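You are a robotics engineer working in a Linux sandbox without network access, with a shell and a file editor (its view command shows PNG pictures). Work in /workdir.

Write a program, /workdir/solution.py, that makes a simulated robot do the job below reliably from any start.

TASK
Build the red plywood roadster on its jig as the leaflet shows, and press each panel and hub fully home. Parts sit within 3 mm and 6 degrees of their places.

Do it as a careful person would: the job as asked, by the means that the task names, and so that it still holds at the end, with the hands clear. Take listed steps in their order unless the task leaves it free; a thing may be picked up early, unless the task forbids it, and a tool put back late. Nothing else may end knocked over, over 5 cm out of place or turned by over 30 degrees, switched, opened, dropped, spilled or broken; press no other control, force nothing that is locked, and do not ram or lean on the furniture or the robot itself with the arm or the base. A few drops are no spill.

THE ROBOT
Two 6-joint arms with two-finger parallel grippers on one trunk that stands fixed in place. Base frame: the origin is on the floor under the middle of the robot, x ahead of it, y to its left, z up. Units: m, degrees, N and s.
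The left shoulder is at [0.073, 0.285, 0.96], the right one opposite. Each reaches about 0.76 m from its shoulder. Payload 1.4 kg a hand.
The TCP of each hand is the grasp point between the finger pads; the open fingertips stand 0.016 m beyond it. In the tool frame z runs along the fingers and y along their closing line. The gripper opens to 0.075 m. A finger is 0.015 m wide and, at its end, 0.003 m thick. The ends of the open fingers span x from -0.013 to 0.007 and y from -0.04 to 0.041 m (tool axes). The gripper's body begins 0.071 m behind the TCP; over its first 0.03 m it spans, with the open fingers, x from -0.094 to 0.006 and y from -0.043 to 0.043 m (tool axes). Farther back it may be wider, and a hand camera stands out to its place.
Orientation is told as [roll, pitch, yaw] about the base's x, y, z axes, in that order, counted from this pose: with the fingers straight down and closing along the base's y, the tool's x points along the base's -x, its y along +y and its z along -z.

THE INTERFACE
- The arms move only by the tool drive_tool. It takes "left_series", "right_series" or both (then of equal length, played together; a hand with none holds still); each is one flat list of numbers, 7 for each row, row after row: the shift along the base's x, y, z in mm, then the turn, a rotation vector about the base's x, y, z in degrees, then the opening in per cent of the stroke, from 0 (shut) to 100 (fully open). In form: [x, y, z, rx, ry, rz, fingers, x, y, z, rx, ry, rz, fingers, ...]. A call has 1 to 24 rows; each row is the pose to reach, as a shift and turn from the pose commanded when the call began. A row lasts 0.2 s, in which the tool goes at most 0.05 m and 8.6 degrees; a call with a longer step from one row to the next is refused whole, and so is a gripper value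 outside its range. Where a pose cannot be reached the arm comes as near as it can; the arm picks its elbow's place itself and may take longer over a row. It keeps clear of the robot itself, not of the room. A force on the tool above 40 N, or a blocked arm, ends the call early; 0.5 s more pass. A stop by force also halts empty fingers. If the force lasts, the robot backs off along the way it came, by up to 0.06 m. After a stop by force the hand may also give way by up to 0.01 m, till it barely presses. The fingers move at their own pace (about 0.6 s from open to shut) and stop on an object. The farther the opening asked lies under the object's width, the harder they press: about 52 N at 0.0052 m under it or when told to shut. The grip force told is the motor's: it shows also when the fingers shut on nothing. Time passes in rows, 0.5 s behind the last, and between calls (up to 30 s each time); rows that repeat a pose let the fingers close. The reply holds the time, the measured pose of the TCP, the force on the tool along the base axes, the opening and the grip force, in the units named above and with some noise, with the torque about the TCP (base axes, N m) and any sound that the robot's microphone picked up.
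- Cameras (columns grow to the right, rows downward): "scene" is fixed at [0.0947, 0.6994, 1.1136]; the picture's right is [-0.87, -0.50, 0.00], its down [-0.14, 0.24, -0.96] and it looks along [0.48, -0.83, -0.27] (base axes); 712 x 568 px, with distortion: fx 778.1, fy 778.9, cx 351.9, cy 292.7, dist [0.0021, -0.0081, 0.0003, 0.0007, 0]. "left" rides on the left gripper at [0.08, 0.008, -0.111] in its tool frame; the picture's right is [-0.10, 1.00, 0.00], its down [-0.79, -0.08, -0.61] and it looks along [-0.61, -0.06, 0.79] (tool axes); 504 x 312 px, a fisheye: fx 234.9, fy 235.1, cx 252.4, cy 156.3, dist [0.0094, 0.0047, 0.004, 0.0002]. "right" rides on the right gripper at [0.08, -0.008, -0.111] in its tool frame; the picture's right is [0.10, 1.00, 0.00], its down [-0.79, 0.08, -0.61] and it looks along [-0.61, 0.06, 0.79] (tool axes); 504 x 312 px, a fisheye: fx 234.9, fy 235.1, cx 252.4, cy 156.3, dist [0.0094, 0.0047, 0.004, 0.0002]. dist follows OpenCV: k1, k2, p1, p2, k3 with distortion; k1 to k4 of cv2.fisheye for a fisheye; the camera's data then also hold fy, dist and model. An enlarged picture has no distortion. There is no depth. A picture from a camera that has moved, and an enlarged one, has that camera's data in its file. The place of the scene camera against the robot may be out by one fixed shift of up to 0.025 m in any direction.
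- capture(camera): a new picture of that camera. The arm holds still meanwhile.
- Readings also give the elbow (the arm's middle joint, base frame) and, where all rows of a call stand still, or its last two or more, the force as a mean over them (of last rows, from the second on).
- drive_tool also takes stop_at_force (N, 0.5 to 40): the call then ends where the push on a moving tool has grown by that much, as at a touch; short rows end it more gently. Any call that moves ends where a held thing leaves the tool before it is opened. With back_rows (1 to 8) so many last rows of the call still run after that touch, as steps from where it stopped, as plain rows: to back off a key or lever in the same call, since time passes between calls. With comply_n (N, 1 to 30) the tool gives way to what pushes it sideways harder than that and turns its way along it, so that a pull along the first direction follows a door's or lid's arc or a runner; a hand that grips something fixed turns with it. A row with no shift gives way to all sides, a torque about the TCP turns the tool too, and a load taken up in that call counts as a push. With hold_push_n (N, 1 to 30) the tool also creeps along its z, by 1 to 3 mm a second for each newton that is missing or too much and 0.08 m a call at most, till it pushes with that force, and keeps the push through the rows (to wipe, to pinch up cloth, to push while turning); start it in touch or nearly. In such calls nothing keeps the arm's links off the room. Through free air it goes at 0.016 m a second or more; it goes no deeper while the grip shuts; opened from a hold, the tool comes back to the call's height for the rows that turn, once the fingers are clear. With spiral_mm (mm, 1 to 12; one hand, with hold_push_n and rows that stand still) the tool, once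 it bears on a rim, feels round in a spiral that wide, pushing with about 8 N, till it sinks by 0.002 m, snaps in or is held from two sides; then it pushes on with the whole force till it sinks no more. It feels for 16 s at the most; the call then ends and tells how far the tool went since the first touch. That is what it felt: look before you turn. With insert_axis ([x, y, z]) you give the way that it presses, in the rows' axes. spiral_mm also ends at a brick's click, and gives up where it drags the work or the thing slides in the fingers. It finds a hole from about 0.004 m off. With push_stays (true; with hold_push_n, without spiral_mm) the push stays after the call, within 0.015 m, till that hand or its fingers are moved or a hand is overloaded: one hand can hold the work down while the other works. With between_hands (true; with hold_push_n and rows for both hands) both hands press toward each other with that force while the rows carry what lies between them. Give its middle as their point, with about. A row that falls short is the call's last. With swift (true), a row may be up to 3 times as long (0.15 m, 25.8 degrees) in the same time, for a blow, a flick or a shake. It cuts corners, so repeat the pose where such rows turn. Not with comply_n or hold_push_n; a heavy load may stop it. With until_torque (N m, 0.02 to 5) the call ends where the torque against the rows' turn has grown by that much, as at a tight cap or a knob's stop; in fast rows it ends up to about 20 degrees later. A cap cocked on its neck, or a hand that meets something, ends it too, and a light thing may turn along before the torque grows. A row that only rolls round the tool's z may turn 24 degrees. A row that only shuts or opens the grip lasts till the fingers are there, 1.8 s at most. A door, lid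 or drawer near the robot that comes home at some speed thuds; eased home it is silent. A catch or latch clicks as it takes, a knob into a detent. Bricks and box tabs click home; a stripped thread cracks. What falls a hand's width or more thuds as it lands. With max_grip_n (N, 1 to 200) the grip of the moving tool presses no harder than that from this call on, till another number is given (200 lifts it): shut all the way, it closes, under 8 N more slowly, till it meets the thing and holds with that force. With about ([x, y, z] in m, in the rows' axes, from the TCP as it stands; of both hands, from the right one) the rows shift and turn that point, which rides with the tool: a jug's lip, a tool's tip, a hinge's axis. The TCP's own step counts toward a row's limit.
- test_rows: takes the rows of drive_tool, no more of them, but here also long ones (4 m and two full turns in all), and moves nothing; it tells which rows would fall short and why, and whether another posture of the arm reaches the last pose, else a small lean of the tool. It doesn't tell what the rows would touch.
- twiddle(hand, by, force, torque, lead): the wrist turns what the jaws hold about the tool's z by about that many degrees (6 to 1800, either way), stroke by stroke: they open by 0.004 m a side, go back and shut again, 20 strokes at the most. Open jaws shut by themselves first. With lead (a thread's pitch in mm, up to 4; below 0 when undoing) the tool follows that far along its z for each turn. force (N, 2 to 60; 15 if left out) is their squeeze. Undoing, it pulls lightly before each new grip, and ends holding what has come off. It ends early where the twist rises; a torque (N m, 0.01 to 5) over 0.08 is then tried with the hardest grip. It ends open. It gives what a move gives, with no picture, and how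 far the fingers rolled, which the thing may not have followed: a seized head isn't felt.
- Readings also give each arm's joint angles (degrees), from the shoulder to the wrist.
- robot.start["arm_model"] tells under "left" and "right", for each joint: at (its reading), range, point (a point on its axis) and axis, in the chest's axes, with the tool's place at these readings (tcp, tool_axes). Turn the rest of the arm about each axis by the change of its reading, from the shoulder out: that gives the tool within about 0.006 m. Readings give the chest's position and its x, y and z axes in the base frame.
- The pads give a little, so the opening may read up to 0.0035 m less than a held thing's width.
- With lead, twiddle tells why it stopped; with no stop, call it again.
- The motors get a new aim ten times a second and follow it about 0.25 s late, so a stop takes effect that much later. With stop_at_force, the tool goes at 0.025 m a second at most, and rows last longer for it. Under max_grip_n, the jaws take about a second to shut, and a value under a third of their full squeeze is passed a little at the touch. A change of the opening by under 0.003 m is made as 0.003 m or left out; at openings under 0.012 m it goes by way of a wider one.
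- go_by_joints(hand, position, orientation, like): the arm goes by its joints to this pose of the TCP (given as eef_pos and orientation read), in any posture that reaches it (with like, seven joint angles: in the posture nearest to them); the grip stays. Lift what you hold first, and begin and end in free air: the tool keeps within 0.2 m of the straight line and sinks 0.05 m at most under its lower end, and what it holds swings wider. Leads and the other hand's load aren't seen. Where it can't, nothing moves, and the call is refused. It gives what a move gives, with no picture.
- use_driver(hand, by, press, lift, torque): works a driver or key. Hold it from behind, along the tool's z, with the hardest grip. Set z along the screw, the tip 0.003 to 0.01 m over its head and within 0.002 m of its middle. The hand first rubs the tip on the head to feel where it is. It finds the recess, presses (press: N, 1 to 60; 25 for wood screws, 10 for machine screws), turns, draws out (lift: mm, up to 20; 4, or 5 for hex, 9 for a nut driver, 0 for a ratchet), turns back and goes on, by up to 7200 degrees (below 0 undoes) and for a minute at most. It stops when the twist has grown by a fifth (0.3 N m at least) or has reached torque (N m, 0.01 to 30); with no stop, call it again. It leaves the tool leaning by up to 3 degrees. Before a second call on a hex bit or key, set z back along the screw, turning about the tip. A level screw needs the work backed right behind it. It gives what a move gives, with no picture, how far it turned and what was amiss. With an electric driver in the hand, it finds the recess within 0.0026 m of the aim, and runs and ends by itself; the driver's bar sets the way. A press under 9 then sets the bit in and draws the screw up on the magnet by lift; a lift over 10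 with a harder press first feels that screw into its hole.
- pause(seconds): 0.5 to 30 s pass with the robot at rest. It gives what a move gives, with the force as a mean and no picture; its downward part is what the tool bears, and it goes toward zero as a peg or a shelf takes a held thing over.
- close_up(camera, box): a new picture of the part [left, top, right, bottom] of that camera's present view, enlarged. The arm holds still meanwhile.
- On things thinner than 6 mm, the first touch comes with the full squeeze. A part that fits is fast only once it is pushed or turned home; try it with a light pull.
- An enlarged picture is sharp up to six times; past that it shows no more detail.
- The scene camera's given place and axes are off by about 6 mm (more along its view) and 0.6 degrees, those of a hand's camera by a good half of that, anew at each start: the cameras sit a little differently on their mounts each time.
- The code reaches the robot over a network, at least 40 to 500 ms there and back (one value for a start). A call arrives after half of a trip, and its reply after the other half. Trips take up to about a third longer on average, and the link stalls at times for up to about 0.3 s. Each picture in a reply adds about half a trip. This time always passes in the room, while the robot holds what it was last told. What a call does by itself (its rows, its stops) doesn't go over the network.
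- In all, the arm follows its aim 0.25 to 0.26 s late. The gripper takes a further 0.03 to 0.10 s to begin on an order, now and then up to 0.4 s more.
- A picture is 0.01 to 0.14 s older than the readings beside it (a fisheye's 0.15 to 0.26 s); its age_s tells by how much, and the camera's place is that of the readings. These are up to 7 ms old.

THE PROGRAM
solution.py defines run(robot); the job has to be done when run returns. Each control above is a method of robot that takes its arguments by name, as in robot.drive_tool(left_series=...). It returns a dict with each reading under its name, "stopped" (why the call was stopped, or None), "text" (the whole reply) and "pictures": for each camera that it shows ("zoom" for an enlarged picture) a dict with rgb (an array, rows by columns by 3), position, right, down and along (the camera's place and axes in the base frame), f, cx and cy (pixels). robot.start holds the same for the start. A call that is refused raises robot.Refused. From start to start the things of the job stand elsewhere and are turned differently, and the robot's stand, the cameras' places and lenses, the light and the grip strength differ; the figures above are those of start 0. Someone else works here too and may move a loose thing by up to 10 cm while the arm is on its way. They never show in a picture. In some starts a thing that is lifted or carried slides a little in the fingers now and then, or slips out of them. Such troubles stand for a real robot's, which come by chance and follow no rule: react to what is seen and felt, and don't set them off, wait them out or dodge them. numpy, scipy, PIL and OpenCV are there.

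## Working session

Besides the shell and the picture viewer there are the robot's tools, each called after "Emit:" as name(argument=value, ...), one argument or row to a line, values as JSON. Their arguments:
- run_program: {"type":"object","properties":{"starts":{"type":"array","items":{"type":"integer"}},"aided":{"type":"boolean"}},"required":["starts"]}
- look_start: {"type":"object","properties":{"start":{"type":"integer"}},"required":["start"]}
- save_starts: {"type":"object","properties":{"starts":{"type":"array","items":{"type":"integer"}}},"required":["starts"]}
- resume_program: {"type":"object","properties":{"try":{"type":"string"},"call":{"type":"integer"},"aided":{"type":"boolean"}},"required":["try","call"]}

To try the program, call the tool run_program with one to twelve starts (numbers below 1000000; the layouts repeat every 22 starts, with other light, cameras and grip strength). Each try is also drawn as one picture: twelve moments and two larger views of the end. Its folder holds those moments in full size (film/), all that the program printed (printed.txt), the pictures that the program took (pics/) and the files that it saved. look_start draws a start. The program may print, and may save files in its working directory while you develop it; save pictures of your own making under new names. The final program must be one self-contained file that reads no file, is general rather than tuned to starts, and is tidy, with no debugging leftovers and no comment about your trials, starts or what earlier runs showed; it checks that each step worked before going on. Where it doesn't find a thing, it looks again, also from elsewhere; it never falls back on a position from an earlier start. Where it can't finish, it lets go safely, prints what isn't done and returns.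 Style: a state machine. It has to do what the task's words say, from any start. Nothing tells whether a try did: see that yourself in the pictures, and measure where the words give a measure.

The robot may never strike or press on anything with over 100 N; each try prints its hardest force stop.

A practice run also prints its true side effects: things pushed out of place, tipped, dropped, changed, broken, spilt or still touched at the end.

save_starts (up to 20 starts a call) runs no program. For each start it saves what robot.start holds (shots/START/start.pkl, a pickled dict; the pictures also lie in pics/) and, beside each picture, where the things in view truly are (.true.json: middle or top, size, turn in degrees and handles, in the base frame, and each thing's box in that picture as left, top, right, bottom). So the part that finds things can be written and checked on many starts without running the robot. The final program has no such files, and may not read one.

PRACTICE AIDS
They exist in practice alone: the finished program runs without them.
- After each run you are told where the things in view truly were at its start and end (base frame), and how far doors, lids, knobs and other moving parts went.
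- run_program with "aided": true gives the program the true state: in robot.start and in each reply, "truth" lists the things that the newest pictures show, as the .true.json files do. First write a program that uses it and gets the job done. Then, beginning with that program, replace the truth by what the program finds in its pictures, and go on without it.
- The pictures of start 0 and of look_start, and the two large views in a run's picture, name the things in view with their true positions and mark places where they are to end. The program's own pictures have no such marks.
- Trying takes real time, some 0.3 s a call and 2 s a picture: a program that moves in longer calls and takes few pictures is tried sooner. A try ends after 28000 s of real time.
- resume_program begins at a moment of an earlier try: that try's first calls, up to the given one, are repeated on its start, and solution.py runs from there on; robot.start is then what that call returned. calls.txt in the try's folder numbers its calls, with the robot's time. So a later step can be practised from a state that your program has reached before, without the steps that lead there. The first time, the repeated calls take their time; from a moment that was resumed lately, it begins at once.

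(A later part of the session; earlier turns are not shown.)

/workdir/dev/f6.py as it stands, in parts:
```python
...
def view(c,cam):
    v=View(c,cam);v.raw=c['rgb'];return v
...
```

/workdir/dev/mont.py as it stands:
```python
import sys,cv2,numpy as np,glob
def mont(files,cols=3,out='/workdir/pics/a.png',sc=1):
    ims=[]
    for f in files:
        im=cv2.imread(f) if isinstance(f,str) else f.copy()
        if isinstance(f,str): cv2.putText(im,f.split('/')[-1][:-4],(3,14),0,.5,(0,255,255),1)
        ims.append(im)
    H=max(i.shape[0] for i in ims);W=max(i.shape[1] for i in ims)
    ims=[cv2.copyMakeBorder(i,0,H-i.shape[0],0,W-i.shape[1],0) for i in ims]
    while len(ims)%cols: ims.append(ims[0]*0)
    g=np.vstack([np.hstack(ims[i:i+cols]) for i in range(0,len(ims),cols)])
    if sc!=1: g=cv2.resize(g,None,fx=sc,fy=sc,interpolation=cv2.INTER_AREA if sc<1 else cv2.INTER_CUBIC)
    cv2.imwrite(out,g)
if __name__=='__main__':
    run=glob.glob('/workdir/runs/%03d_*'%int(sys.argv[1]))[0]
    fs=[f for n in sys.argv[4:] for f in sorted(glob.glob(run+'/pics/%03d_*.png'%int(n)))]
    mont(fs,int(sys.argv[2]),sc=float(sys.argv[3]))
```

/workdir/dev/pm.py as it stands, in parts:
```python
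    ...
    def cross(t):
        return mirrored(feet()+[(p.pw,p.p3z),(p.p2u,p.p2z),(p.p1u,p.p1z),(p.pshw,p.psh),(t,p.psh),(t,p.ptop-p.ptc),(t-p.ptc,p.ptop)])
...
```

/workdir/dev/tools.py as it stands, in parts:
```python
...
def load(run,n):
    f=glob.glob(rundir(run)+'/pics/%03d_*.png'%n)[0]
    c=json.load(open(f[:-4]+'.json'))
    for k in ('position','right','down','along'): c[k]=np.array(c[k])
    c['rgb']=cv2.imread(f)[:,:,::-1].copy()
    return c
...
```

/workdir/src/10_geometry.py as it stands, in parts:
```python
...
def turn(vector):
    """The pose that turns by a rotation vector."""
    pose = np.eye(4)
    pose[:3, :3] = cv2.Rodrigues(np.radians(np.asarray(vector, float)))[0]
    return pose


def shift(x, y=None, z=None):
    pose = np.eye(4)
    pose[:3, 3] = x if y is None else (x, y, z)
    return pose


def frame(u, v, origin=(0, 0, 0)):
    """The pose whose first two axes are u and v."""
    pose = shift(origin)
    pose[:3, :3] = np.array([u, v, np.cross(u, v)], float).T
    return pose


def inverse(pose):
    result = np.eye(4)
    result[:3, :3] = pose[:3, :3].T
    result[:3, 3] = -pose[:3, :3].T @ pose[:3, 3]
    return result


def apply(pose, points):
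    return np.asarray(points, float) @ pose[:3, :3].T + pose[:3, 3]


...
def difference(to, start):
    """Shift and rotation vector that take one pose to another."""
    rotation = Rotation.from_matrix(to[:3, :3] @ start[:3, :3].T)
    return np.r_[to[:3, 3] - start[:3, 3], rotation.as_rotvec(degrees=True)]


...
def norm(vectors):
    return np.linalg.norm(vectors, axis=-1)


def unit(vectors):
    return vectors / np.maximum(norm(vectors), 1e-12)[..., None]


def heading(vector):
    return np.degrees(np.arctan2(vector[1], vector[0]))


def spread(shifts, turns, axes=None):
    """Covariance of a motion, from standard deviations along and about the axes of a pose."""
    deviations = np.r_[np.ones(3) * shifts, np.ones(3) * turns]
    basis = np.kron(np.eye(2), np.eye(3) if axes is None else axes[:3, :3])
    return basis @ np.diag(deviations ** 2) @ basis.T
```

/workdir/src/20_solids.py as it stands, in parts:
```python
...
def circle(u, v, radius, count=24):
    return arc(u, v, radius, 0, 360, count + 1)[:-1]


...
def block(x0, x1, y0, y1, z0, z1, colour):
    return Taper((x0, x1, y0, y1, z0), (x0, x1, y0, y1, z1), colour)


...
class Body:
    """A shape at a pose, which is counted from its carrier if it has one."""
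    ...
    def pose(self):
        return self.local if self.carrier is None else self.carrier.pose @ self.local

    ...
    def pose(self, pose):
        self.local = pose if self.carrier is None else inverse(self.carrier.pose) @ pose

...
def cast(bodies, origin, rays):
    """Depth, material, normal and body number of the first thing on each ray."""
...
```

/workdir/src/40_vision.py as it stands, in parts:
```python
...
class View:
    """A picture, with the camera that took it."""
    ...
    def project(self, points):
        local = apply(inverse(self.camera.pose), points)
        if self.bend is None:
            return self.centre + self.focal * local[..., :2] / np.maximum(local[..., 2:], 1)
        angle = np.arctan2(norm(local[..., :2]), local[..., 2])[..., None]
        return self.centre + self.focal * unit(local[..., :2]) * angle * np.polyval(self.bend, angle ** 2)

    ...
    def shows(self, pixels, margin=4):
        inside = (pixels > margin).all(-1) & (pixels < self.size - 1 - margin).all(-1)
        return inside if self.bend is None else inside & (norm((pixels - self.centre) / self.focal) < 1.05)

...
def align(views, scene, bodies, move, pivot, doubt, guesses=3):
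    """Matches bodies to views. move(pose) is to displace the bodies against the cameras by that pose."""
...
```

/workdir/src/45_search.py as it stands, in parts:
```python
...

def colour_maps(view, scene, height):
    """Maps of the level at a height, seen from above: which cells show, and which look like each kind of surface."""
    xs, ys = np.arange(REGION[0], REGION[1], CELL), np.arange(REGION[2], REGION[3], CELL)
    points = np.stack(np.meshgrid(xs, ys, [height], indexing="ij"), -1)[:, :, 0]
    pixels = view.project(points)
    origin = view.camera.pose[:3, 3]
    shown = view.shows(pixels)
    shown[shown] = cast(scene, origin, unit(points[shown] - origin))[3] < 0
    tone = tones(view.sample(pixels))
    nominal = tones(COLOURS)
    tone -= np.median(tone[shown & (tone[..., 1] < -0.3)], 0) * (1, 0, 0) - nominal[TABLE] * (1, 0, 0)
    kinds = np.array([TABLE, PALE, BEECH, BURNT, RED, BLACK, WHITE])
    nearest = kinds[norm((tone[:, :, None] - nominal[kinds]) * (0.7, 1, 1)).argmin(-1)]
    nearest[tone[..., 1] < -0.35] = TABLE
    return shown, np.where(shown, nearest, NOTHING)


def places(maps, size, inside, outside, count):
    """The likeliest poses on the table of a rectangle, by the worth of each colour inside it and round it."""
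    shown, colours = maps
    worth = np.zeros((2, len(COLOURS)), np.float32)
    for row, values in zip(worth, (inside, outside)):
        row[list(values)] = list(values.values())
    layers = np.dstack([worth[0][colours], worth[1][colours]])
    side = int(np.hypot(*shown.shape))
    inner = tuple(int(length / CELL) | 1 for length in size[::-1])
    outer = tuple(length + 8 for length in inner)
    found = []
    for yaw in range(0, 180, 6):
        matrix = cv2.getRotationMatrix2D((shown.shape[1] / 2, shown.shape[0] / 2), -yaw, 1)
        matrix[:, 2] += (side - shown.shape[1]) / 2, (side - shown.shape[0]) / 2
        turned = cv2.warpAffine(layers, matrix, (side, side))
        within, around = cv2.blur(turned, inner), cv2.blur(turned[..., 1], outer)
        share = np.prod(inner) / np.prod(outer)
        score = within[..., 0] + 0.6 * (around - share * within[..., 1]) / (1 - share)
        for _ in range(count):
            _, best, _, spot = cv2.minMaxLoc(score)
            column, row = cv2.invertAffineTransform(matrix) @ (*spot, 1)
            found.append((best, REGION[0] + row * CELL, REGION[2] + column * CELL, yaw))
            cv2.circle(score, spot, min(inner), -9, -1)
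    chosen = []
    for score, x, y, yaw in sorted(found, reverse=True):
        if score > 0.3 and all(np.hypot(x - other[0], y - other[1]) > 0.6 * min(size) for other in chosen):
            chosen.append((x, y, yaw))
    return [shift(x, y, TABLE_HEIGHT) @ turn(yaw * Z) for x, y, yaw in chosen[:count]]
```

View /workdir/start0/pics/000_scene.png

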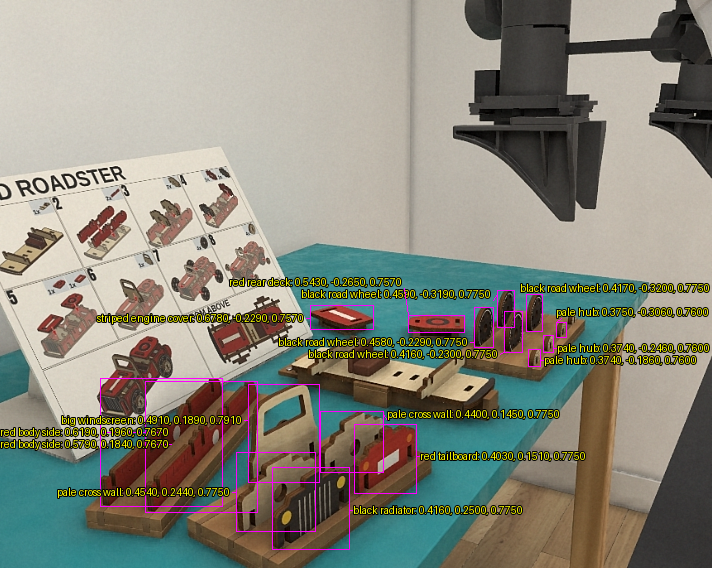

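```bash
cd /workdir; cat > dev/lib.py <<'EOF'
# loads the src files for offline work
import sys,json,os,glob,pickle,time
sys.path.insert(0,'/workdir/dev')
from mont import mont
UPTO=os.environ.get('UPTO','99')
for _f in sorted(glob.glob('/workdir/src/*.py')):
    if os.path.basename(_f)[:2]<=UPTO: exec(compile(open(_f).read(),_f,'exec'))
np.set_printoptions(precision=2,suppress=True,linewidth=170)
def ld(f):
    c=json.load(open(f[:-4]+'.json'))
    for k in ('position','right','down','along'): c[k]=np.array(c[k])
    c['rgb']=cv2.imread(f)[:,:,::-1].copy();return c
def campose(c):
    U,_,Vt=np.linalg.svd(np.array([c['right'],c['down'],c['along']]).T)
    T=np.eye(4);T[:3,:3]=U@Vt;T[:3,3]=np.array(c['position'])*1000;return T
def mkview(f,cam=None):
    c=ld(f);v=View(c,cam or Body('cam',None,campose(c)));v.raw=c['rgb'];return v
def overlay(view,scene,bodies,sc=2,col=(0,255,255),raw=None):
    im=cv2.resize(np.ascontiguousarray((view.raw if raw is None else raw)[:,:,::-1]).astype('u1'),None,fx=sc,fy=sc,interpolation=cv2.INTER_CUBIC)
    o=view.camera.pose[:3,3]
    if not bodies: return im
    pts=np.vstack([apply(b.pose,b.shape.points) for b in bodies]);px=view.project(pts);k=view.shows(px,0)
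    pts,px=pts[k],px[k];k=cast(scene,o,unit(pts-o))[0]>norm(pts-o)-.4
    for u,v in px[k]: cv2.circle(im,(int(((u+.5)*sc-.5)*16),int(((v+.5)*sc-.5)*16)),9,col,-1,cv2.LINE_AA,4)
    return im
def truth(s):
    th={}
    for cam in ('scene','left','right'):
        for t in json.load(open(f'/workdir/shots/{s}/pics/000_{cam}.true.json'))['things']: th[(t['name'],tuple(t['centre']))]=t
    return list(th.values())
def racks(s):
    th=truth(s);g=lambda n:[t for t in th if n in t['name']];c=lambda n:np.mean([t['centre'] for t in g(n)],0)*1000
    o={}
    o['side rack']=shift(*c('body side')[:2],740)@turn([0,0,g('body side')[0]['yaw']+180])
    o['panel rack']=shift(*c('cross wall')[:2],740)@turn([0,0,g('cross wall')[0]['yaw']+90])
    o['wheel rack']=shift(*c('road wheel')[:2],740)@turn([0,0,g('road wheel')[0]['yaw']+90])@shift(-21,0,0)
    o['engine cover']=shift(c('engine'))@turn([0,0,g('engine')[0]['yaw']+90])
    o['rear deck']=shift(c('rear deck'))@turn([0,0,g('rear deck')[0]['yaw']+90])
    return o
EOF
cat > dev/s1.py <<'EOF'
from lib import *
ims=[]
for s in (0,3,5):
  R=racks(s)
  for h,n in (('right',21),('left',37)):
    v=mkview(f'/workdir/runs/011_start{s}/pics/{n:03d}_{h}.png')
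    t=time.time();sh,col=colour_maps(v,[],755);print(time.time()-t)
    ims.append(v.raw[:,:,::-1].copy());ims.append(COLOURS[col][::-1,::-1,::-1].astype('u1'))
mont(ims,4,sc=.8)
EOF
cd dev; python3 s1.py
```

```text
0.07705450057983398
0.05053520202636719
0.04792332649230957
0.04703378677368164Traceback (most recent call last):
  File "/workdir/dev/s1.py", line 6, in <module>
    v=mkview(f'/workdir/runs/011_start{s}/pics/{n:03d}_{h}.png')
  File "/workdir/dev/lib.py", line 17, in mkview
    c=ld(f);v=View(c,cam or Body('cam',None,campose(c)));v.raw=c['rgb'];return v
  File "/workdir/dev/lib.py", line 10, in ld
    c=json.load(open(f[:-4]+'.json'))
                ~~~~^^^^^^^^^^^^^^^^
FileNotFoundError: [Errno 2] No such file or directory: '/workdir/runs/011_start5/pics/021_right.json'
```

View /workdir/pics/a.png

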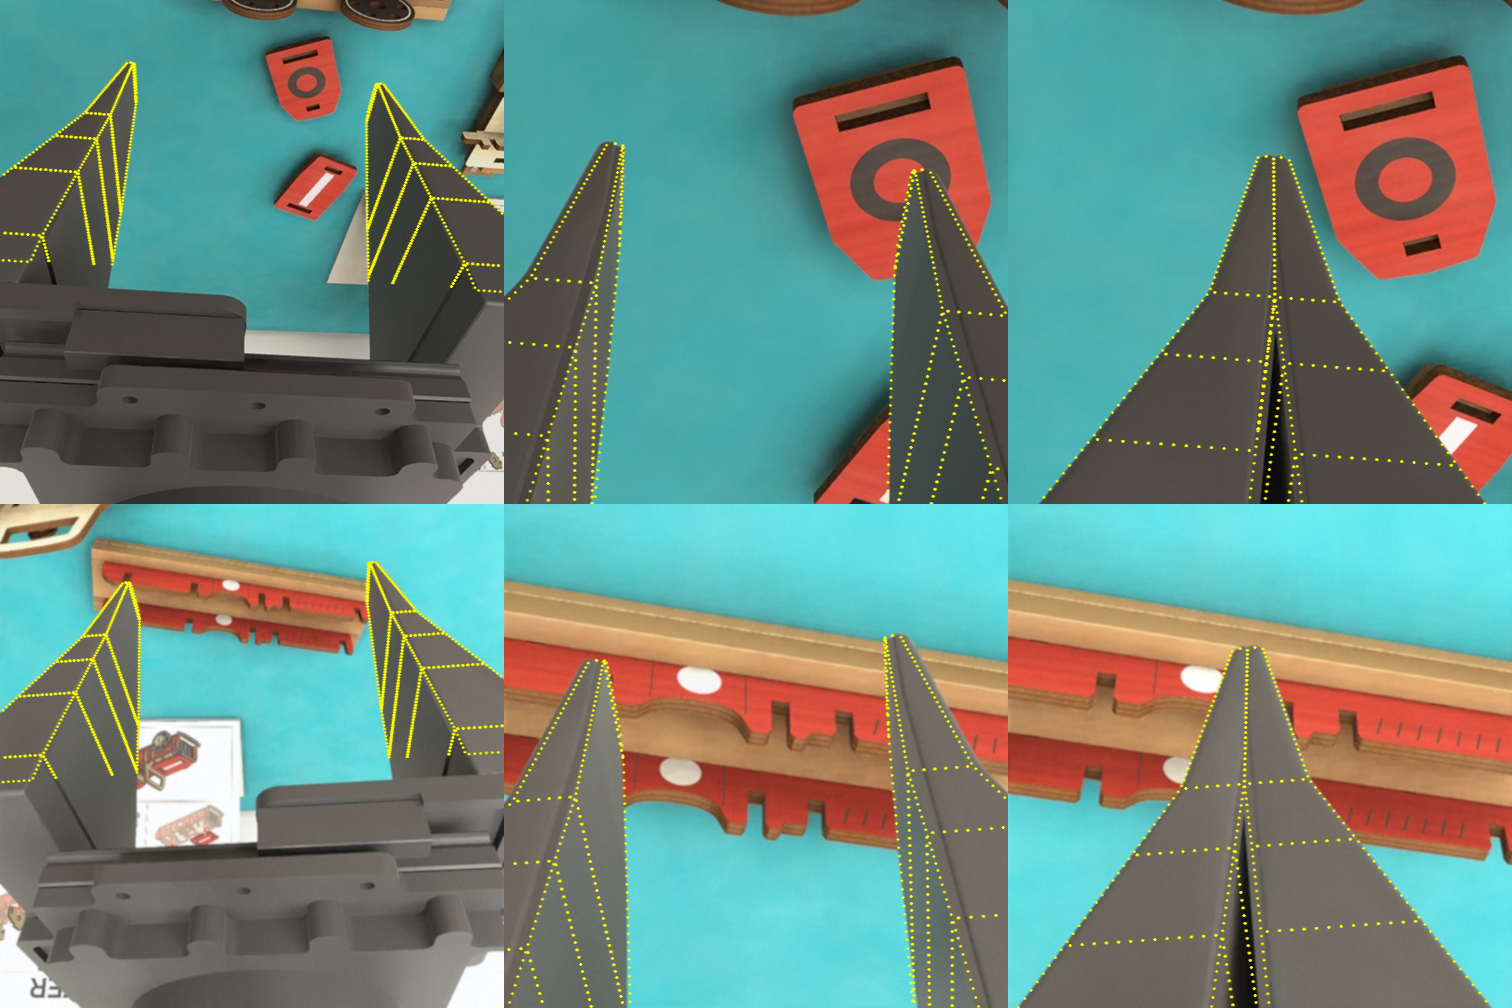

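```bash
cd /workdir/dev; cat > s1.py <<'EOF'
from lib import *
ims=[]
for s in (0,3,5):
  R=racks(s)
  for h in ('right','left'):
    v=mkview(sorted(glob.glob(f'/workdir/runs/011_start{s}/pics/*_{h}.png'))[-1])
    t=time.time();sh,col=colour_maps(v,[],755)
    ims.append(v.raw[:,:,::-1].copy());ims.append(cv2.resize(COLOURS[col][:,:,::-1].astype('u1'),None,fx=1.2,fy=1.2,interpolation=0))
mont(ims,4,sc=.8)
EOF
python3 s1.py
```

```text
(no output)
```

View /workdir/pics/a.png

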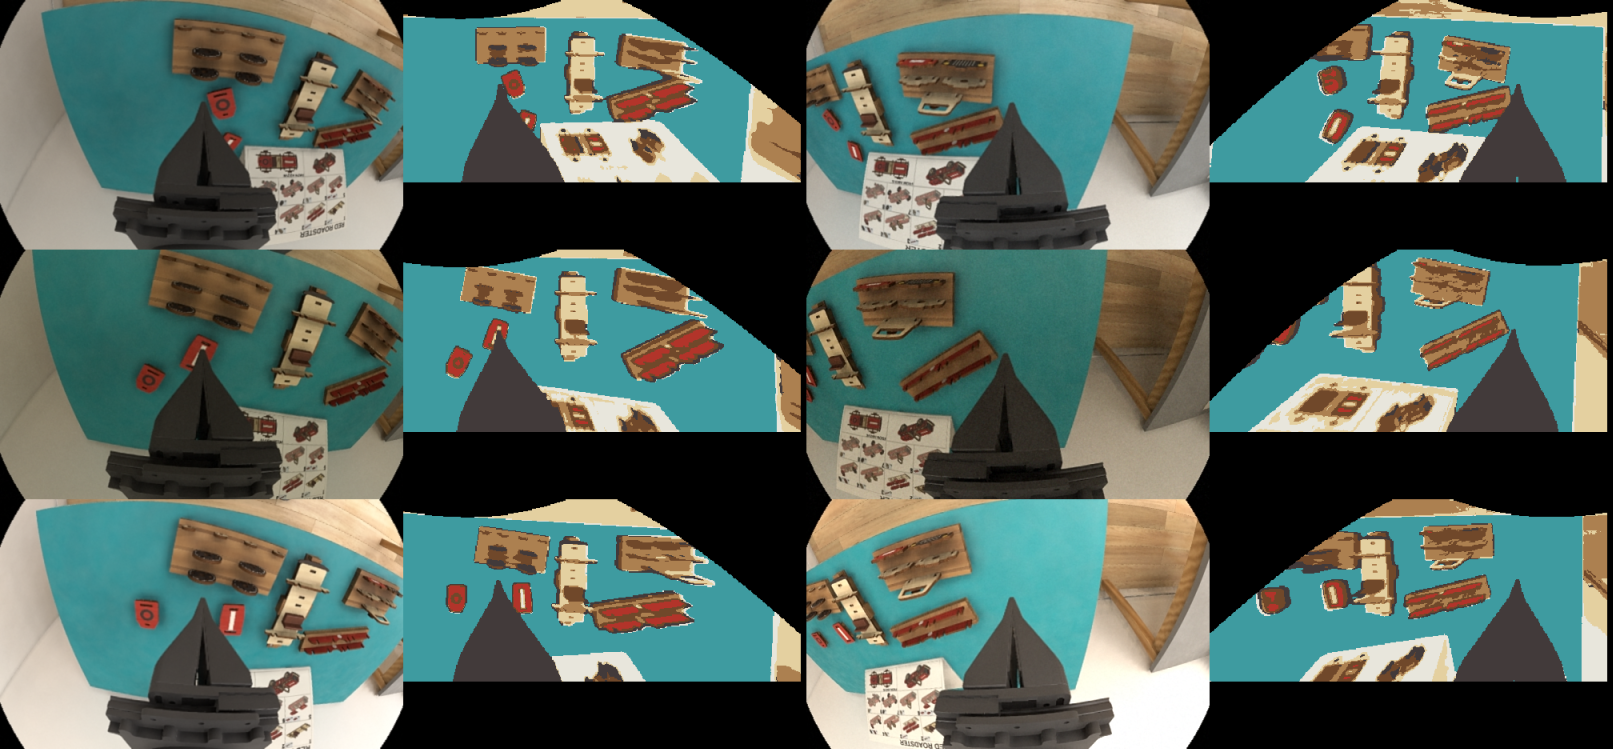

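```bash
cd /workdir; cat > src/50_world.py <<'EOF'
# ------------------------------------------------------------------------------------------------------------- world

class World:
    """The bodies known so far, with one covariance over the errors of their poses, each in the body's own frame."""

    def __init__(self):
        self.bodies, self.covariance = [], np.zeros((0, 0))
        self.table = self.add(Body("table", SHAPES["table"]))

    @property
    def scene(self):
        return [body for body in self.bodies if body.shape is not None]

    def add(self, body, shifts=0, turns=0):
        self.bodies.append(body)
        self.covariance = np.pad(self.covariance, (0, 6))
        self.blur(body, shifts, turns)
        return body

    def remove(self, body):
        for child in self.carried(body):
            self.remove(child)
        self.covariance = np.delete(np.delete(self.covariance, self.rows(body), 0), self.rows(body), 1)
        self.bodies.remove(body)

    def carried(self, carrier):
        return [body for body in self.bodies if body.carrier is carrier]

    def rows(self, body):
        start = 6 * self.bodies.index(body)
        return slice(start, start + 6)

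    def blur(self, body, shifts, turns, keep=1.0):
        """Adds doubt about a body's pose along and about its own axes, keeping a share of what was known."""
        rows = self.rows(body)
        self.covariance[rows] *= keep
        self.covariance[:, rows] *= keep
        self.covariance[rows, rows] += spread(shifts, turns)

    def put(self, body, carrier, pose, shifts, turns):
        body.carrier = carrier
        body.pose = pose
        self.blur(body, shifts, turns, keep=0)

    def effect(self, body, pivot):
        """How the errors of a body and its carriers move the body, as a motion about the pivot."""
        matrix = np.zeros((6, len(self.covariance)))
        while body is not None:
            axes, lever = body.pose[:3, :3], pivot - body.pose[:3, 3]
            matrix[:, self.rows(body)] = np.block([[axes, np.radians(np.cross(axes.T, lever).T)], [0 * axes, axes]])
            body = body.carrier
        return matrix

    def doubt(self, body, against, pivot):
        link = self.effect(body, pivot) - self.effect(against, pivot)
        return link @ self.covariance @ link.T + spread(0.05, 0.02), link

    def match(self, views, anchor, bodies=None):
        """Matches a body, or some that it carries, to views from one camera. Nothing is changed yet."""
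        bodies, camera = bodies or [anchor], views[0].camera
        local, pivot = anchor.local, np.mean([body.middle for body in bodies], 0)

        def move(pose):
            anchor.pose = pose @ anchor.pose

        fit = align(views, self.scene, bodies, move, pivot, self.doubt(anchor, camera, pivot)[0])
        fit.anchor, fit.camera, fit.pivot, fit.seen = anchor, camera, pivot, inverse(camera.pose) @ anchor.pose
        anchor.local = local
        return fit

    def accept(self, fit):
        """Shares out what a match has shown among all the poses that were in doubt."""
        doubt, link = self.doubt(fit.anchor, fit.camera, fit.pivot)
        gain = self.covariance @ link.T @ np.linalg.inv(doubt)
        about = shift(fit.pivot)
        for _ in range(3):
            motion = difference(fit.camera.pose @ fit.seen @ inverse(fit.anchor.pose) @ about, about)
            for body, error in zip(self.bodies, (gain @ motion).reshape(-1, 6)):
                if error.any():
                    body.local = body.local @ shift(error[:3]) @ turn(error[3:])
        self.covariance -= gain @ (doubt - fit.doubt) @ gain.T
        self.covariance = (self.covariance + self.covariance.T) / 2
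EOF
cat > dev/s2.py <<'EOF'
from lib import *
SEARCH={'chassis':((236,72),766,{PALE:1,WHITE:.6,BEECH:.3,BURNT:.3,TABLE:-1},{TABLE:1,PALE:-1,WHITE:-1,BEECH:.3,BURNT:.3}),
 'side rack':((70,260),758,{RED:1.6,BEECH:.7,BURNT:.6,PALE:.3,TABLE:-1},{TABLE:1,BEECH:-.5,RED:-.5,WHITE:-.3}),
 'panel rack':((104,210),758,{BEECH:1,BURNT:.9,PALE:.6,RED:.5,BLACK:.5,TABLE:-1},{TABLE:1,BEECH:-.5}),
 'wheel rack':((112,220),756,{BEECH:1,BURNT:.9,PALE:.5,BLACK:.9,TABLE:-1},{TABLE:1,BEECH:-.5}),
 'engine cover':((89,56),760,{RED:1,WHITE:1,PALE:.5,BURNT:.2,TABLE:-1},{TABLE:1,RED:-1,WHITE:-1,BEECH:-.5}),
 'rear deck':((80,56),760,{RED:1,BLACK:.6,BURNT:.4,TABLE:-1},{TABLE:1,RED:-1,WHITE:-1,BEECH:-.5})}
def place(W,kind,pose):
    pl=((9,9,.5),(.1,.1,4))
    if kind=='chassis': return W.add(Body(kind,SHAPES[kind],pose@shift(0,0,FLOOR_HEIGHT)),*pl)
    if kind in POCKETS:
        b=W.add(Body(kind,SHAPES[kind],pose),*pl)
        for k,l in POCKETS[kind]: W.add(Body(k,SHAPES[k],l,b),.5,1)
        return b
    b=W.add(Body(kind,SHAPES[kind],pose@shift(0,0,STAND_HEIGHT+3)),*pl);return b
if __name__=='__main__':
  ims=[]
  for s in map(int,sys.argv[1:]):
    R=racks(s);W=World();V={}
    for h in ('right','left'):
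        f=sorted(glob.glob(f'/workdir/runs/011_start{s}/pics/*_{h}.png'))[-1]
        T=campose(ld(f));tcp=W.add(Body('tool',None,T@shift(0,-19,136)),4,2.5)
        V[h]=mkview(f,W.add(Body('cam',None,shift(0,19,-136),tcp)))
    for kind,h in (('chassis','right'),('chassis','left'),('side rack','left'),('panel rack','left'),('wheel rack','right'),('engine cover','right'),('rear deck','right')):
        t=time.time();v=V[h];size,z,a,b=SEARCH[kind]
        old=[x for x in W.bodies if x.name==kind]
        if old:
            fit=W.match([v],old[0]);print(' again',round(fit.quality,2),round(fit.support));W.accept(fit);continue
        C=places(colour_maps(v,W.scene,z),size,a,b,2);res=[]
        for c in C:
            for fl in (0,180):
                bd=place(W,kind,c@turn(fl*Z));fit=W.match([v],bd,[bd]+W.carried(bd));W.remove(bd)
                res.append((fit.quality,c@turn(fl*Z),fit))
        print(s,kind,[(round(q,2),round(f.support),p[:2,3].round().tolist(),round(heading(p[:,0]))) for q,p,f in res])
        if not res: continue
        q,p,fit=max(res,key=lambda r:r[0]);fit.anchor=place(W,kind,p);W.accept(fit)
        print('   ',round(time.time()-t,1),difference(fit.anchor.pose,R[kind]) if kind in R else (fit.anchor.pose[:3,3],heading(fit.anchor.pose[:,0])))
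    for v in V.values(): ims.append(overlay(v,W.scene,W.scene[1:],2))
  mont(ims,2,sc=.8)
EOF
cd dev; python3 s2.py 0 3 5
```

```text
0 chassis []
0 chassis []
0 side rack []
0 panel rack []
0 wheel rack []
0 engine cover []
0 rear deck []
3 chassis []
3 chassis []
3 side rack []
3 panel rack []
3 wheel rack []
3 engine cover []
3 rear deck []
5 chassis []
5 chassis []
5 side rack []
5 panel rack []
5 wheel rack []
5 engine cover []
5 rear deck []
numpy/_core/fromnumeric.py:3860: RuntimeWarning: Mean of empty slice.
  return _methods._mean(a, axis=axis, dtype=dtype,
numpy/_core/_methods.py:136: RuntimeWarning: invalid value encountered in divide
  ret = um.true_divide(
```

View /workdir/pics/a.png

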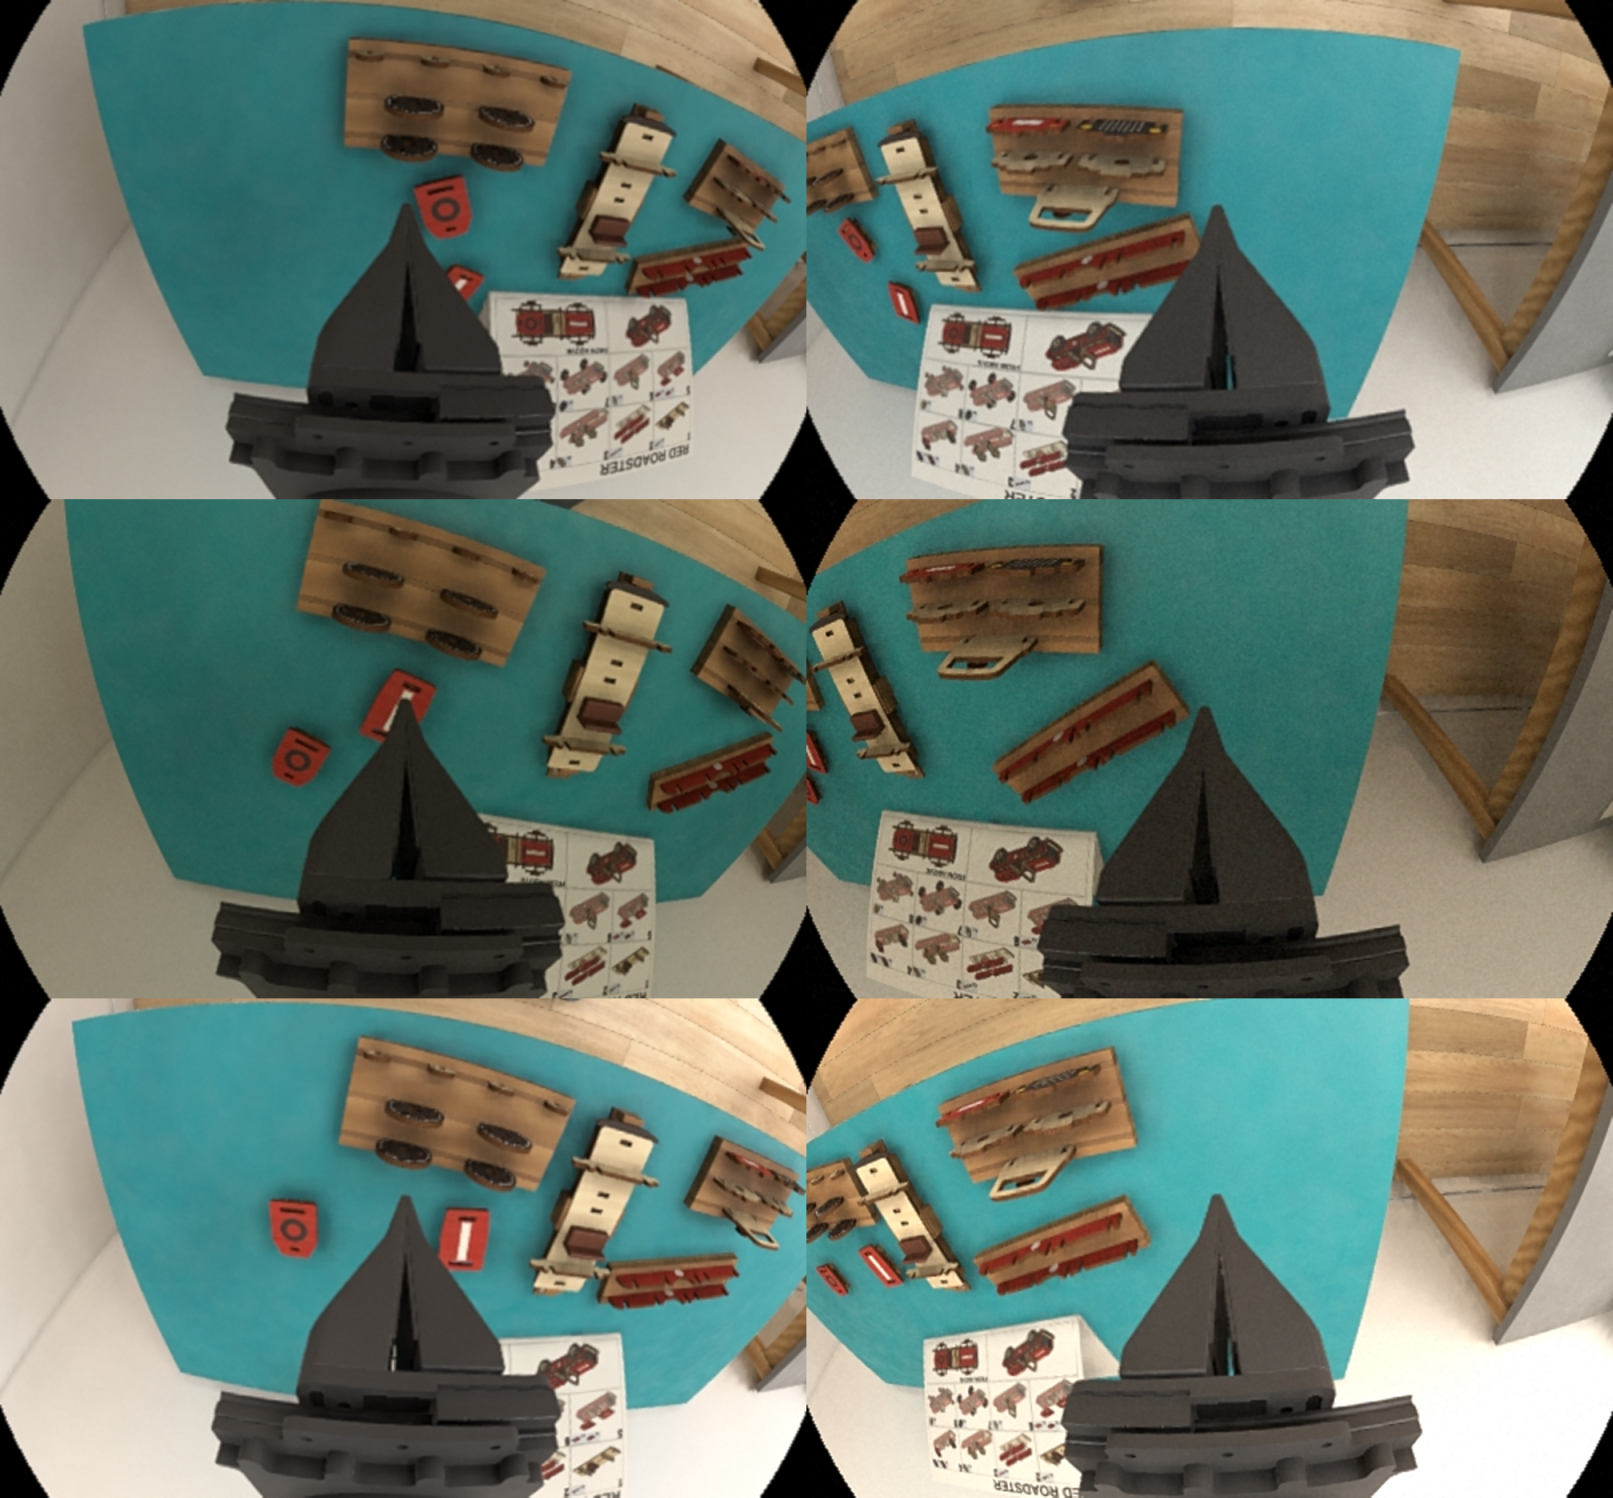

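```bash
cd /workdir; python3 - <<'EOF'
p='src/45_search.py';s=open(p).read()
s=s.replace("    shown[shown] = cast(scene, origin, unit(points[shown] - origin))[3] < 0\n","    shown[shown] = cast(scene, origin, unit(points[shown] - origin))[1] == TABLE\n")
open(p,'w').write(s)
EOF
cd dev; python3 s2.py 0 3 5 9 10 14 2>&1 | cut -c1-230
```

```text
0 chassis [(np.float64(0.71), 215, [496.0, -70.0], 0), (np.float64(0.53), 198, [496.0, -70.0], 180), (np.float64(0.09), 208, [290.0, -42.0], 90), (np.float64(0.11), 197, [290.0, -42.0], -90)]
    1.9 (array([505.82, -53.37, 765.96]), np.float64(0.2728776783283012))
 again 0.74 193
0 side rack [(np.float64(0.64), 266, [593.0, 189.0], 18), (np.float64(0.46), 202, [593.0, 189.0], -162), (np.float64(0.4), 287, [575.0, 255.0], 18), (np.float64(0.41), 275, [575.0, 255.0], -162)]
    1.1 [-0.75  0.8   0.05 -0.03 -0.01  0.38]
0 panel rack [(np.float64(0.41), 323, [441.0, 195.0], 174), (np.float64(0.7), 320, [441.0, 195.0], -6), (np.float64(0.54), 65, [422.0, -241.0], 6), (np.float64(0.54), 68, [422.0, -241.0], -174)]
    1.4 [-1.28  0.79  0.37 -0.    0.03  0.2 ]
0 wheel rack [(np.float64(0.7), 242, [412.0, -276.0], 0), (np.float64(0.47), 245, [412.0, -276.0], 180), (np.float64(0.13), 217, [707.0, -318.0], 66), (np.float64(0.17), 196, [707.0, -318.0], -114)]
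    2.5 [-1.73 -0.07 -0.08 -0.   -0.   -0.3 ]
0 engine cover [(np.float64(0.37), 61, [537.0, -265.0], 24), (np.float64(0.4), 66, [537.0, -265.0], -156), (np.float64(0.08), 37, [711.0, -144.0], 6), (np.float64(0.15), 35, [711.0, -144.0], -174)]
    1.2 [-144.48  -39.21   -0.04   -0.      0.   -135.72]
0 rear deck [(np.float64(0.18), 61, [668.0, -224.0], 168), (np.float64(0.18), 64, [668.0, -224.0], -12), (np.float64(0.06), 64, [629.0, -309.0], 156), (np.float64(0.06), 67, [629.0, -309.0], -24)]
    0.7 [132.06  37.12  -0.02   0.    -0.   -40.06]
3 chassis [(np.float64(0.84), 256, [472.0, -96.0], 0), (np.float64(0.57), 254, [472.0, -96.0], 180), (np.float64(0.25), 161, [410.0, 135.0], 78), (np.float64(0.19), 147, [410.0, 135.0], -102)]
    1.6 (array([ 464.82, -102.41,  765.98]), np.float64(-2.0997900445561495))
 again 0.81 190
3 side rack [(np.float64(0.77), 277, [556.0, 194.0], 24), (np.float64(0.59), 260, [556.0, 194.0], -156), (np.float64(0.14), 301, [436.0, 582.0], 90), (np.float64(0.14), 303, [436.0, 582.0], -90)]
    1.1 [-1.27 -0.75  0.1   0.   -0.    0.17]
3 panel rack [(np.float64(0.44), 301, [377.0, 151.0], 168), (np.float64(0.77), 300, [377.0, 151.0], -12), (np.float64(0.12), 369, [430.0, 594.0], 90), (np.float64(0.12), 335, [430.0, 594.0], -90)]
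    1.2 [-1.57 -1.15  0.35  0.    0.03 -0.07]
3 wheel rack [(np.float64(0.67), 242, [383.0, -326.0], 174), (np.float64(0.86), 257, [383.0, -326.0], -6), (np.float64(0.11), 203, [681.0, -337.0], 60), (np.float64(0.14), 213, [681.0, -337.0], -120)]
    1.6 [-1.72 -1.92 -0.01 -0.03  0.01  0.49]
3 engine cover [(np.float64(0.43), 78, [601.0, -445.0], 156), (np.float64(0.36), 63, [601.0, -445.0], -24), (np.float64(0.17), 20, [801.0, 185.0], 36), (np.float64(0.13), 28, [801.0, 185.0], -144)]
    0.7 [  84.43 -118.      0.05   -0.02    0.01  173.37]
3 rear deck [(np.float64(0.27), 90, [513.0, -328.0], 162), (np.float64(0.27), 89, [513.0, -328.0], -18), (np.float64(0.06), 71, [595.0, -317.0], 126), (np.float64(0.06), 72, [595.0, -317.0], -54)]
    0.7 [-83.84 112.68   0.01  -0.02  -0.01   6.52]
5 chassis [(np.float64(0.1), 232, [308.0, -45.0], 90), (np.float64(0.09), 235, [308.0, -45.0], -90), (np.float64(0.08), 203, [313.0, 34.0], 84), (np.float64(0.1), 165, [313.0, 34.0], -96)]
    1.7 (array([313.95,  40.74, 766.01]), np.float64(-92.91319205558574))
 again 0.1 308
5 side rack [(np.float64(0.67), 186, [521.0, 108.0], 6), (np.float64(0.47), 163, [521.0, 108.0], -174), (np.float64(0.36), 171, [529.0, 36.0], 6), (np.float64(0.39), 170, [529.0, 36.0], -174)]
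    1.3 [-48.89 -15.42   0.01  -0.01   0.05  -7.52]
5 panel rack [(np.float64(0.24), 208, [391.0, 158.0], 12), (np.float64(0.23), 224, [391.0, 158.0], -168), (np.float64(0.21), 136, [457.0, -111.0], 84), (np.float64(0.19), 190, [457.0, -111.0], -96)]
    1.8 [-30.88  -0.27   0.15  -0.03   0.     8.13]
5 wheel rack [(np.float64(0.45), 229, [431.0, -307.0], 174), (np.float64(0.67), 256, [431.0, -307.0], -6), (np.float64(0.07), 144, [712.0, -379.0], 60), (np.float64(0.15), 184, [712.0, -379.0], -120)]
    1.8 [  4.52 -25.19  -0.54  -0.16  -0.04  -4.45]
5 engine cover [(np.float64(0.32), 52, [580.0, -486.0], 0), (np.float64(0.38), 53, [580.0, -486.0], 180), (np.float64(0.71), 62, [574.0, -282.0], 6), (np.float64(0.62), 63, [574.0, -282.0], -174)]
    0.6 [  7.8  -36.45  -0.04  -0.     0.    -4.52]
5 rear deck [(np.float64(0.7), 66, [578.0, -486.0], 174), (np.float64(0.79), 70, [578.0, -486.0], -6), (np.float64(0.06), 71, [608.0, -360.0], 150), (np.float64(0.07), 74, [608.0, -360.0], -30)]
    0.6 [ -4.29 -39.39   0.11  -0.01  -0.    -4.9 ]
9 chassis [(np.float64(0.12), 185, [310.0, -69.0], 90), (np.float64(0.12), 190, [310.0, -69.0], -90), (np.float64(0.71), 197, [486.0, 86.0], 12), (np.float64(0.52), 195, [486.0, 86.0], -168)]
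    1.6 (array([485.35,  96.75, 765.99]), np.float64(3.1304436707354366))
 again 0.8 238
9 side rack [(np.float64(0.6), 90, [405.0, -152.0], 12), (np.float64(0.54), 87, [405.0, -152.0], -168), (np.float64(0.3), 221, [637.0, 378.0], 168), (np.float64(0.41), 238, [637.0, 378.0], -12)]
    1.1 [-245.18 -554.31   -0.01    0.02    0.01    5.3 ]
9 panel rack [(np.float64(0.76), 378, [439.0, 294.0], 12), (np.float64(0.42), 394, [439.0, 294.0], -168), (np.float64(0.11), 280, [647.0, 401.0], 6), (np.float64(0.2), 237, [647.0, 401.0], -174)]
    1.4 [-3.89 -5.75  0.13 -0.04  0.04  0.22]
9 wheel rack [(np.float64(0.11), 223, [711.0, -368.0], 60), (np.float64(0.13), 218, [711.0, -368.0], -120), (np.float64(0.24), 90, [652.0, 329.0], 6), (np.float64(0.34), 111, [652.0, 329.0], -174)]
    1.8 [209.24 486.95  -0.06   0.01  -0.08 169.25]
9 engine cover [(np.float64(0.05), 24, [794.0, -586.0], 0), (np.float64(0.1), 29, [794.0, -586.0], 180), (np.float64(0.72), 61, [618.0, -15.0], 162), (np.float64(0.73), 73, [618.0, -15.0], -18)]
    1.1 [-0.34 -8.02 -0.03 -0.01  0.    0.29]
9 rear deck [(np.float64(0.63), 61, [587.0, -262.0], 168), (np.float64(0.66), 66, [587.0, -262.0], -12), (np.float64(0.09), 65, [769.0, -437.0], 156), (np.float64(0.05), 63, [769.0, -437.0], -24)]
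    0.8 [ 3.15 -6.68  0.03  0.    0.   -0.14]
10 chassis [(np.float64(0.71), 203, [500.0, -0.0], 0), (np.float64(0.47), 201, [500.0, -0.0], 180), (np.float64(0.09), 195, [286.0, -33.0], 90), (np.float64(0.08), 202, [286.0, -33.0], -90)]
    1.3 (array([502.24,   2.74, 765.98]), np.float64(0.22618924304520796))
 again 0.58 168
10 side rack [(np.float64(0.38), 260, [573.0, 311.0], 168), (np.float64(0.54), 250, [573.0, 311.0], -12), (np.float64(0.18), 246, [404.0, 192.0], 6), (np.float64(0.12), 215, [404.0, 192.0], -174)]
    0.9 [-0.85 -1.7  -0.03  0.    0.   -0.4 ]
10 panel rack [(np.float64(0.6), 305, [423.0, 185.0], 6), (np.float64(0.4), 312, [423.0, 185.0], -174), (np.float64(0.27), 122, [434.0, -174.0], 0), (np.float64(0.34), 140, [434.0, -174.0], 180)]
    1.8 [-0.66 -1.    0.07 -0.02  0.02 -0.66]
10 wheel rack [(np.float64(0.52), 221, [430.0, -204.0], 168), (np.float64(0.73), 202, [430.0, -204.0], -12), (np.float64(0.08), 198, [715.0, -328.0], 66), (np.float64(0.13), 212, [715.0, -328.0], -114)]
    1.7 [-3.1  -0.64 -0.06 -0.    0.    0.16]
10 engine cover [(np.float64(0.31), 65, [569.0, -242.0], 30), (np.float64(0.41), 67, [569.0, -242.0], -150), (np.float64(0.7), 37, [676.0, -155.0], 174), (np.float64(0.79), 36, [676.0, -155.0], -6)]
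    0.8 [-3.2  -2.43  0.   -0.    0.01 -0.22]
10 rear deck [(np.float64(0.71), 96, [567.0, -245.0], 24), (np.float64(0.52), 87, [567.0, -245.0], -156), (np.float64(0.14), 87, [616.0, -294.0], 36), (np.float64(0.14), 69, [616.0, -294.0], -144)]
    0.8 [-3.97 -1.54 -0.02 -0.    0.01 -1.27]
14 chassis [(np.float64(0.09), 243, [310.0, -17.0], 84), (np.float64(0.1), 237, [310.0, -17.0], -96), (np.float64(0.1), 251, [305.0, -92.0], 84), (np.float64(0.09), 252, [305.0, -92.0], -96)]
    2.0 (array([309.11, -90.4 , 766.  ]), np.float64(86.91794726640045))
 again 0.13 102
14 side rack [(np.float64(0.53), 266, [585.0, 276.0], 24), (np.float64(0.37), 253, [585.0, 276.0], -156), (np.float64(0.53), 85, [475.0, -165.0], 18), (np.float64(0.54), 86, [475.0, -165.0], -162)]
    1.2 [-127.36 -463.75    0.12   -0.02    0.09 -179.78]
14 panel rack [(np.float64(0.33), 364, [435.0, 253.0], 174), (np.float64(0.67), 371, [435.0, 253.0], -6), (np.float64(0.19), 210, [539.0, 33.0], 90), (np.float64(0.15), 286, [539.0, 33.0], -90)]
    1.5 [  1.9  -13.47   0.3   -0.2    0.04   3.72]
14 wheel rack [(np.float64(0.14), 183, [725.0, -256.0], 126), (np.float64(0.15), 189, [725.0, -256.0], -54), (np.float64(0.25), 152, [571.0, 92.0], 96), (np.float64(0.24), 157, [571.0, 92.0], -84)]
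    1.6 [132.84 248.19   0.17  -0.02   0.04  75.76]
14 engine cover [(np.float64(0.39), 53, [641.0, -157.0], 156), (np.float64(0.36), 71, [641.0, -157.0], -24), (np.float64(0.06), 25, [784.0, -54.0], 90), (np.float64(0.06), 24, [784.0, -54.0], -90)]
    1.1 [ -4.04 -80.61   0.12  -0.02  -0.03 162.43]
14 rear deck [(np.float64(0.05), 78, [630.0, -307.0], 156), (np.float64(0.07), 70, [630.0, -307.0], -24), (np.float64(0.27), 53, [649.0, -62.0], 174), (np.float64(0.37), 51, [649.0, -62.0], -6)]
    0.9 [ 30.88 110.3   -0.02  -0.02  -0.    22.19]
```

```bash
cd /workdir; python3 - <<'EOF'
p='src/45_search.py';s=open(p).read()
s=s.replace("""    nearest[tone[..., 1] < -0.35] = TABLE
    return shown, np.where(shown, nearest, NOTHING)
""","""    nearest[tone[..., 1] < -0.35] = TABLE
    cloth = cv2.erode((view.shows(pixels) & (tone[..., 1] < -0.35)).astype(np.uint8), np.ones((3, 3)))
    top = cv2.fillConvexPoly(np.zeros_like(cloth), cv2.convexHull(cv2.findNonZero(cloth)), 1) > 0
    return np.where(shown & top, nearest, NOTHING)
""")
s=s.replace("""def places(maps, size, inside, outside, count):""","""def places(colours, size, inside, outside, count):""").replace("    shown, colours = maps\n","").replace("shown.shape","colours.shape")
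s=s.replace("Maps of the level at a height, seen from above: which cells show, and which look like each kind of surface.","A map of the level at a height over the bare table, seen from above: which surface each cell looks like.")
s=s.replace("def colour_maps","def colour_map")
open(p,'w').write(s)
EOF
cd dev; sed -i 's/colour_maps/colour_map/' s2.py; cat > s1.py <<'EOF'
from lib import *
ims=[];W=World()
for s in (9,14,5):
  for h in ('right','left'):
    v=mkview(sorted(glob.glob(f'/workdir/runs/011_start{s}/pics/*_{h}.png'))[-1])
    col=colour_map(v,W.scene,755)
    ims.append(v.raw[:,:,::-1].copy());ims.append(cv2.resize(COLOURS[col][:,:,::-1].astype('u1'),None,fx=1.2,fy=1.2,interpolation=0))
mont(ims,4,sc=.7)
EOF
python3 s1.py
```

```text
(no output)
```

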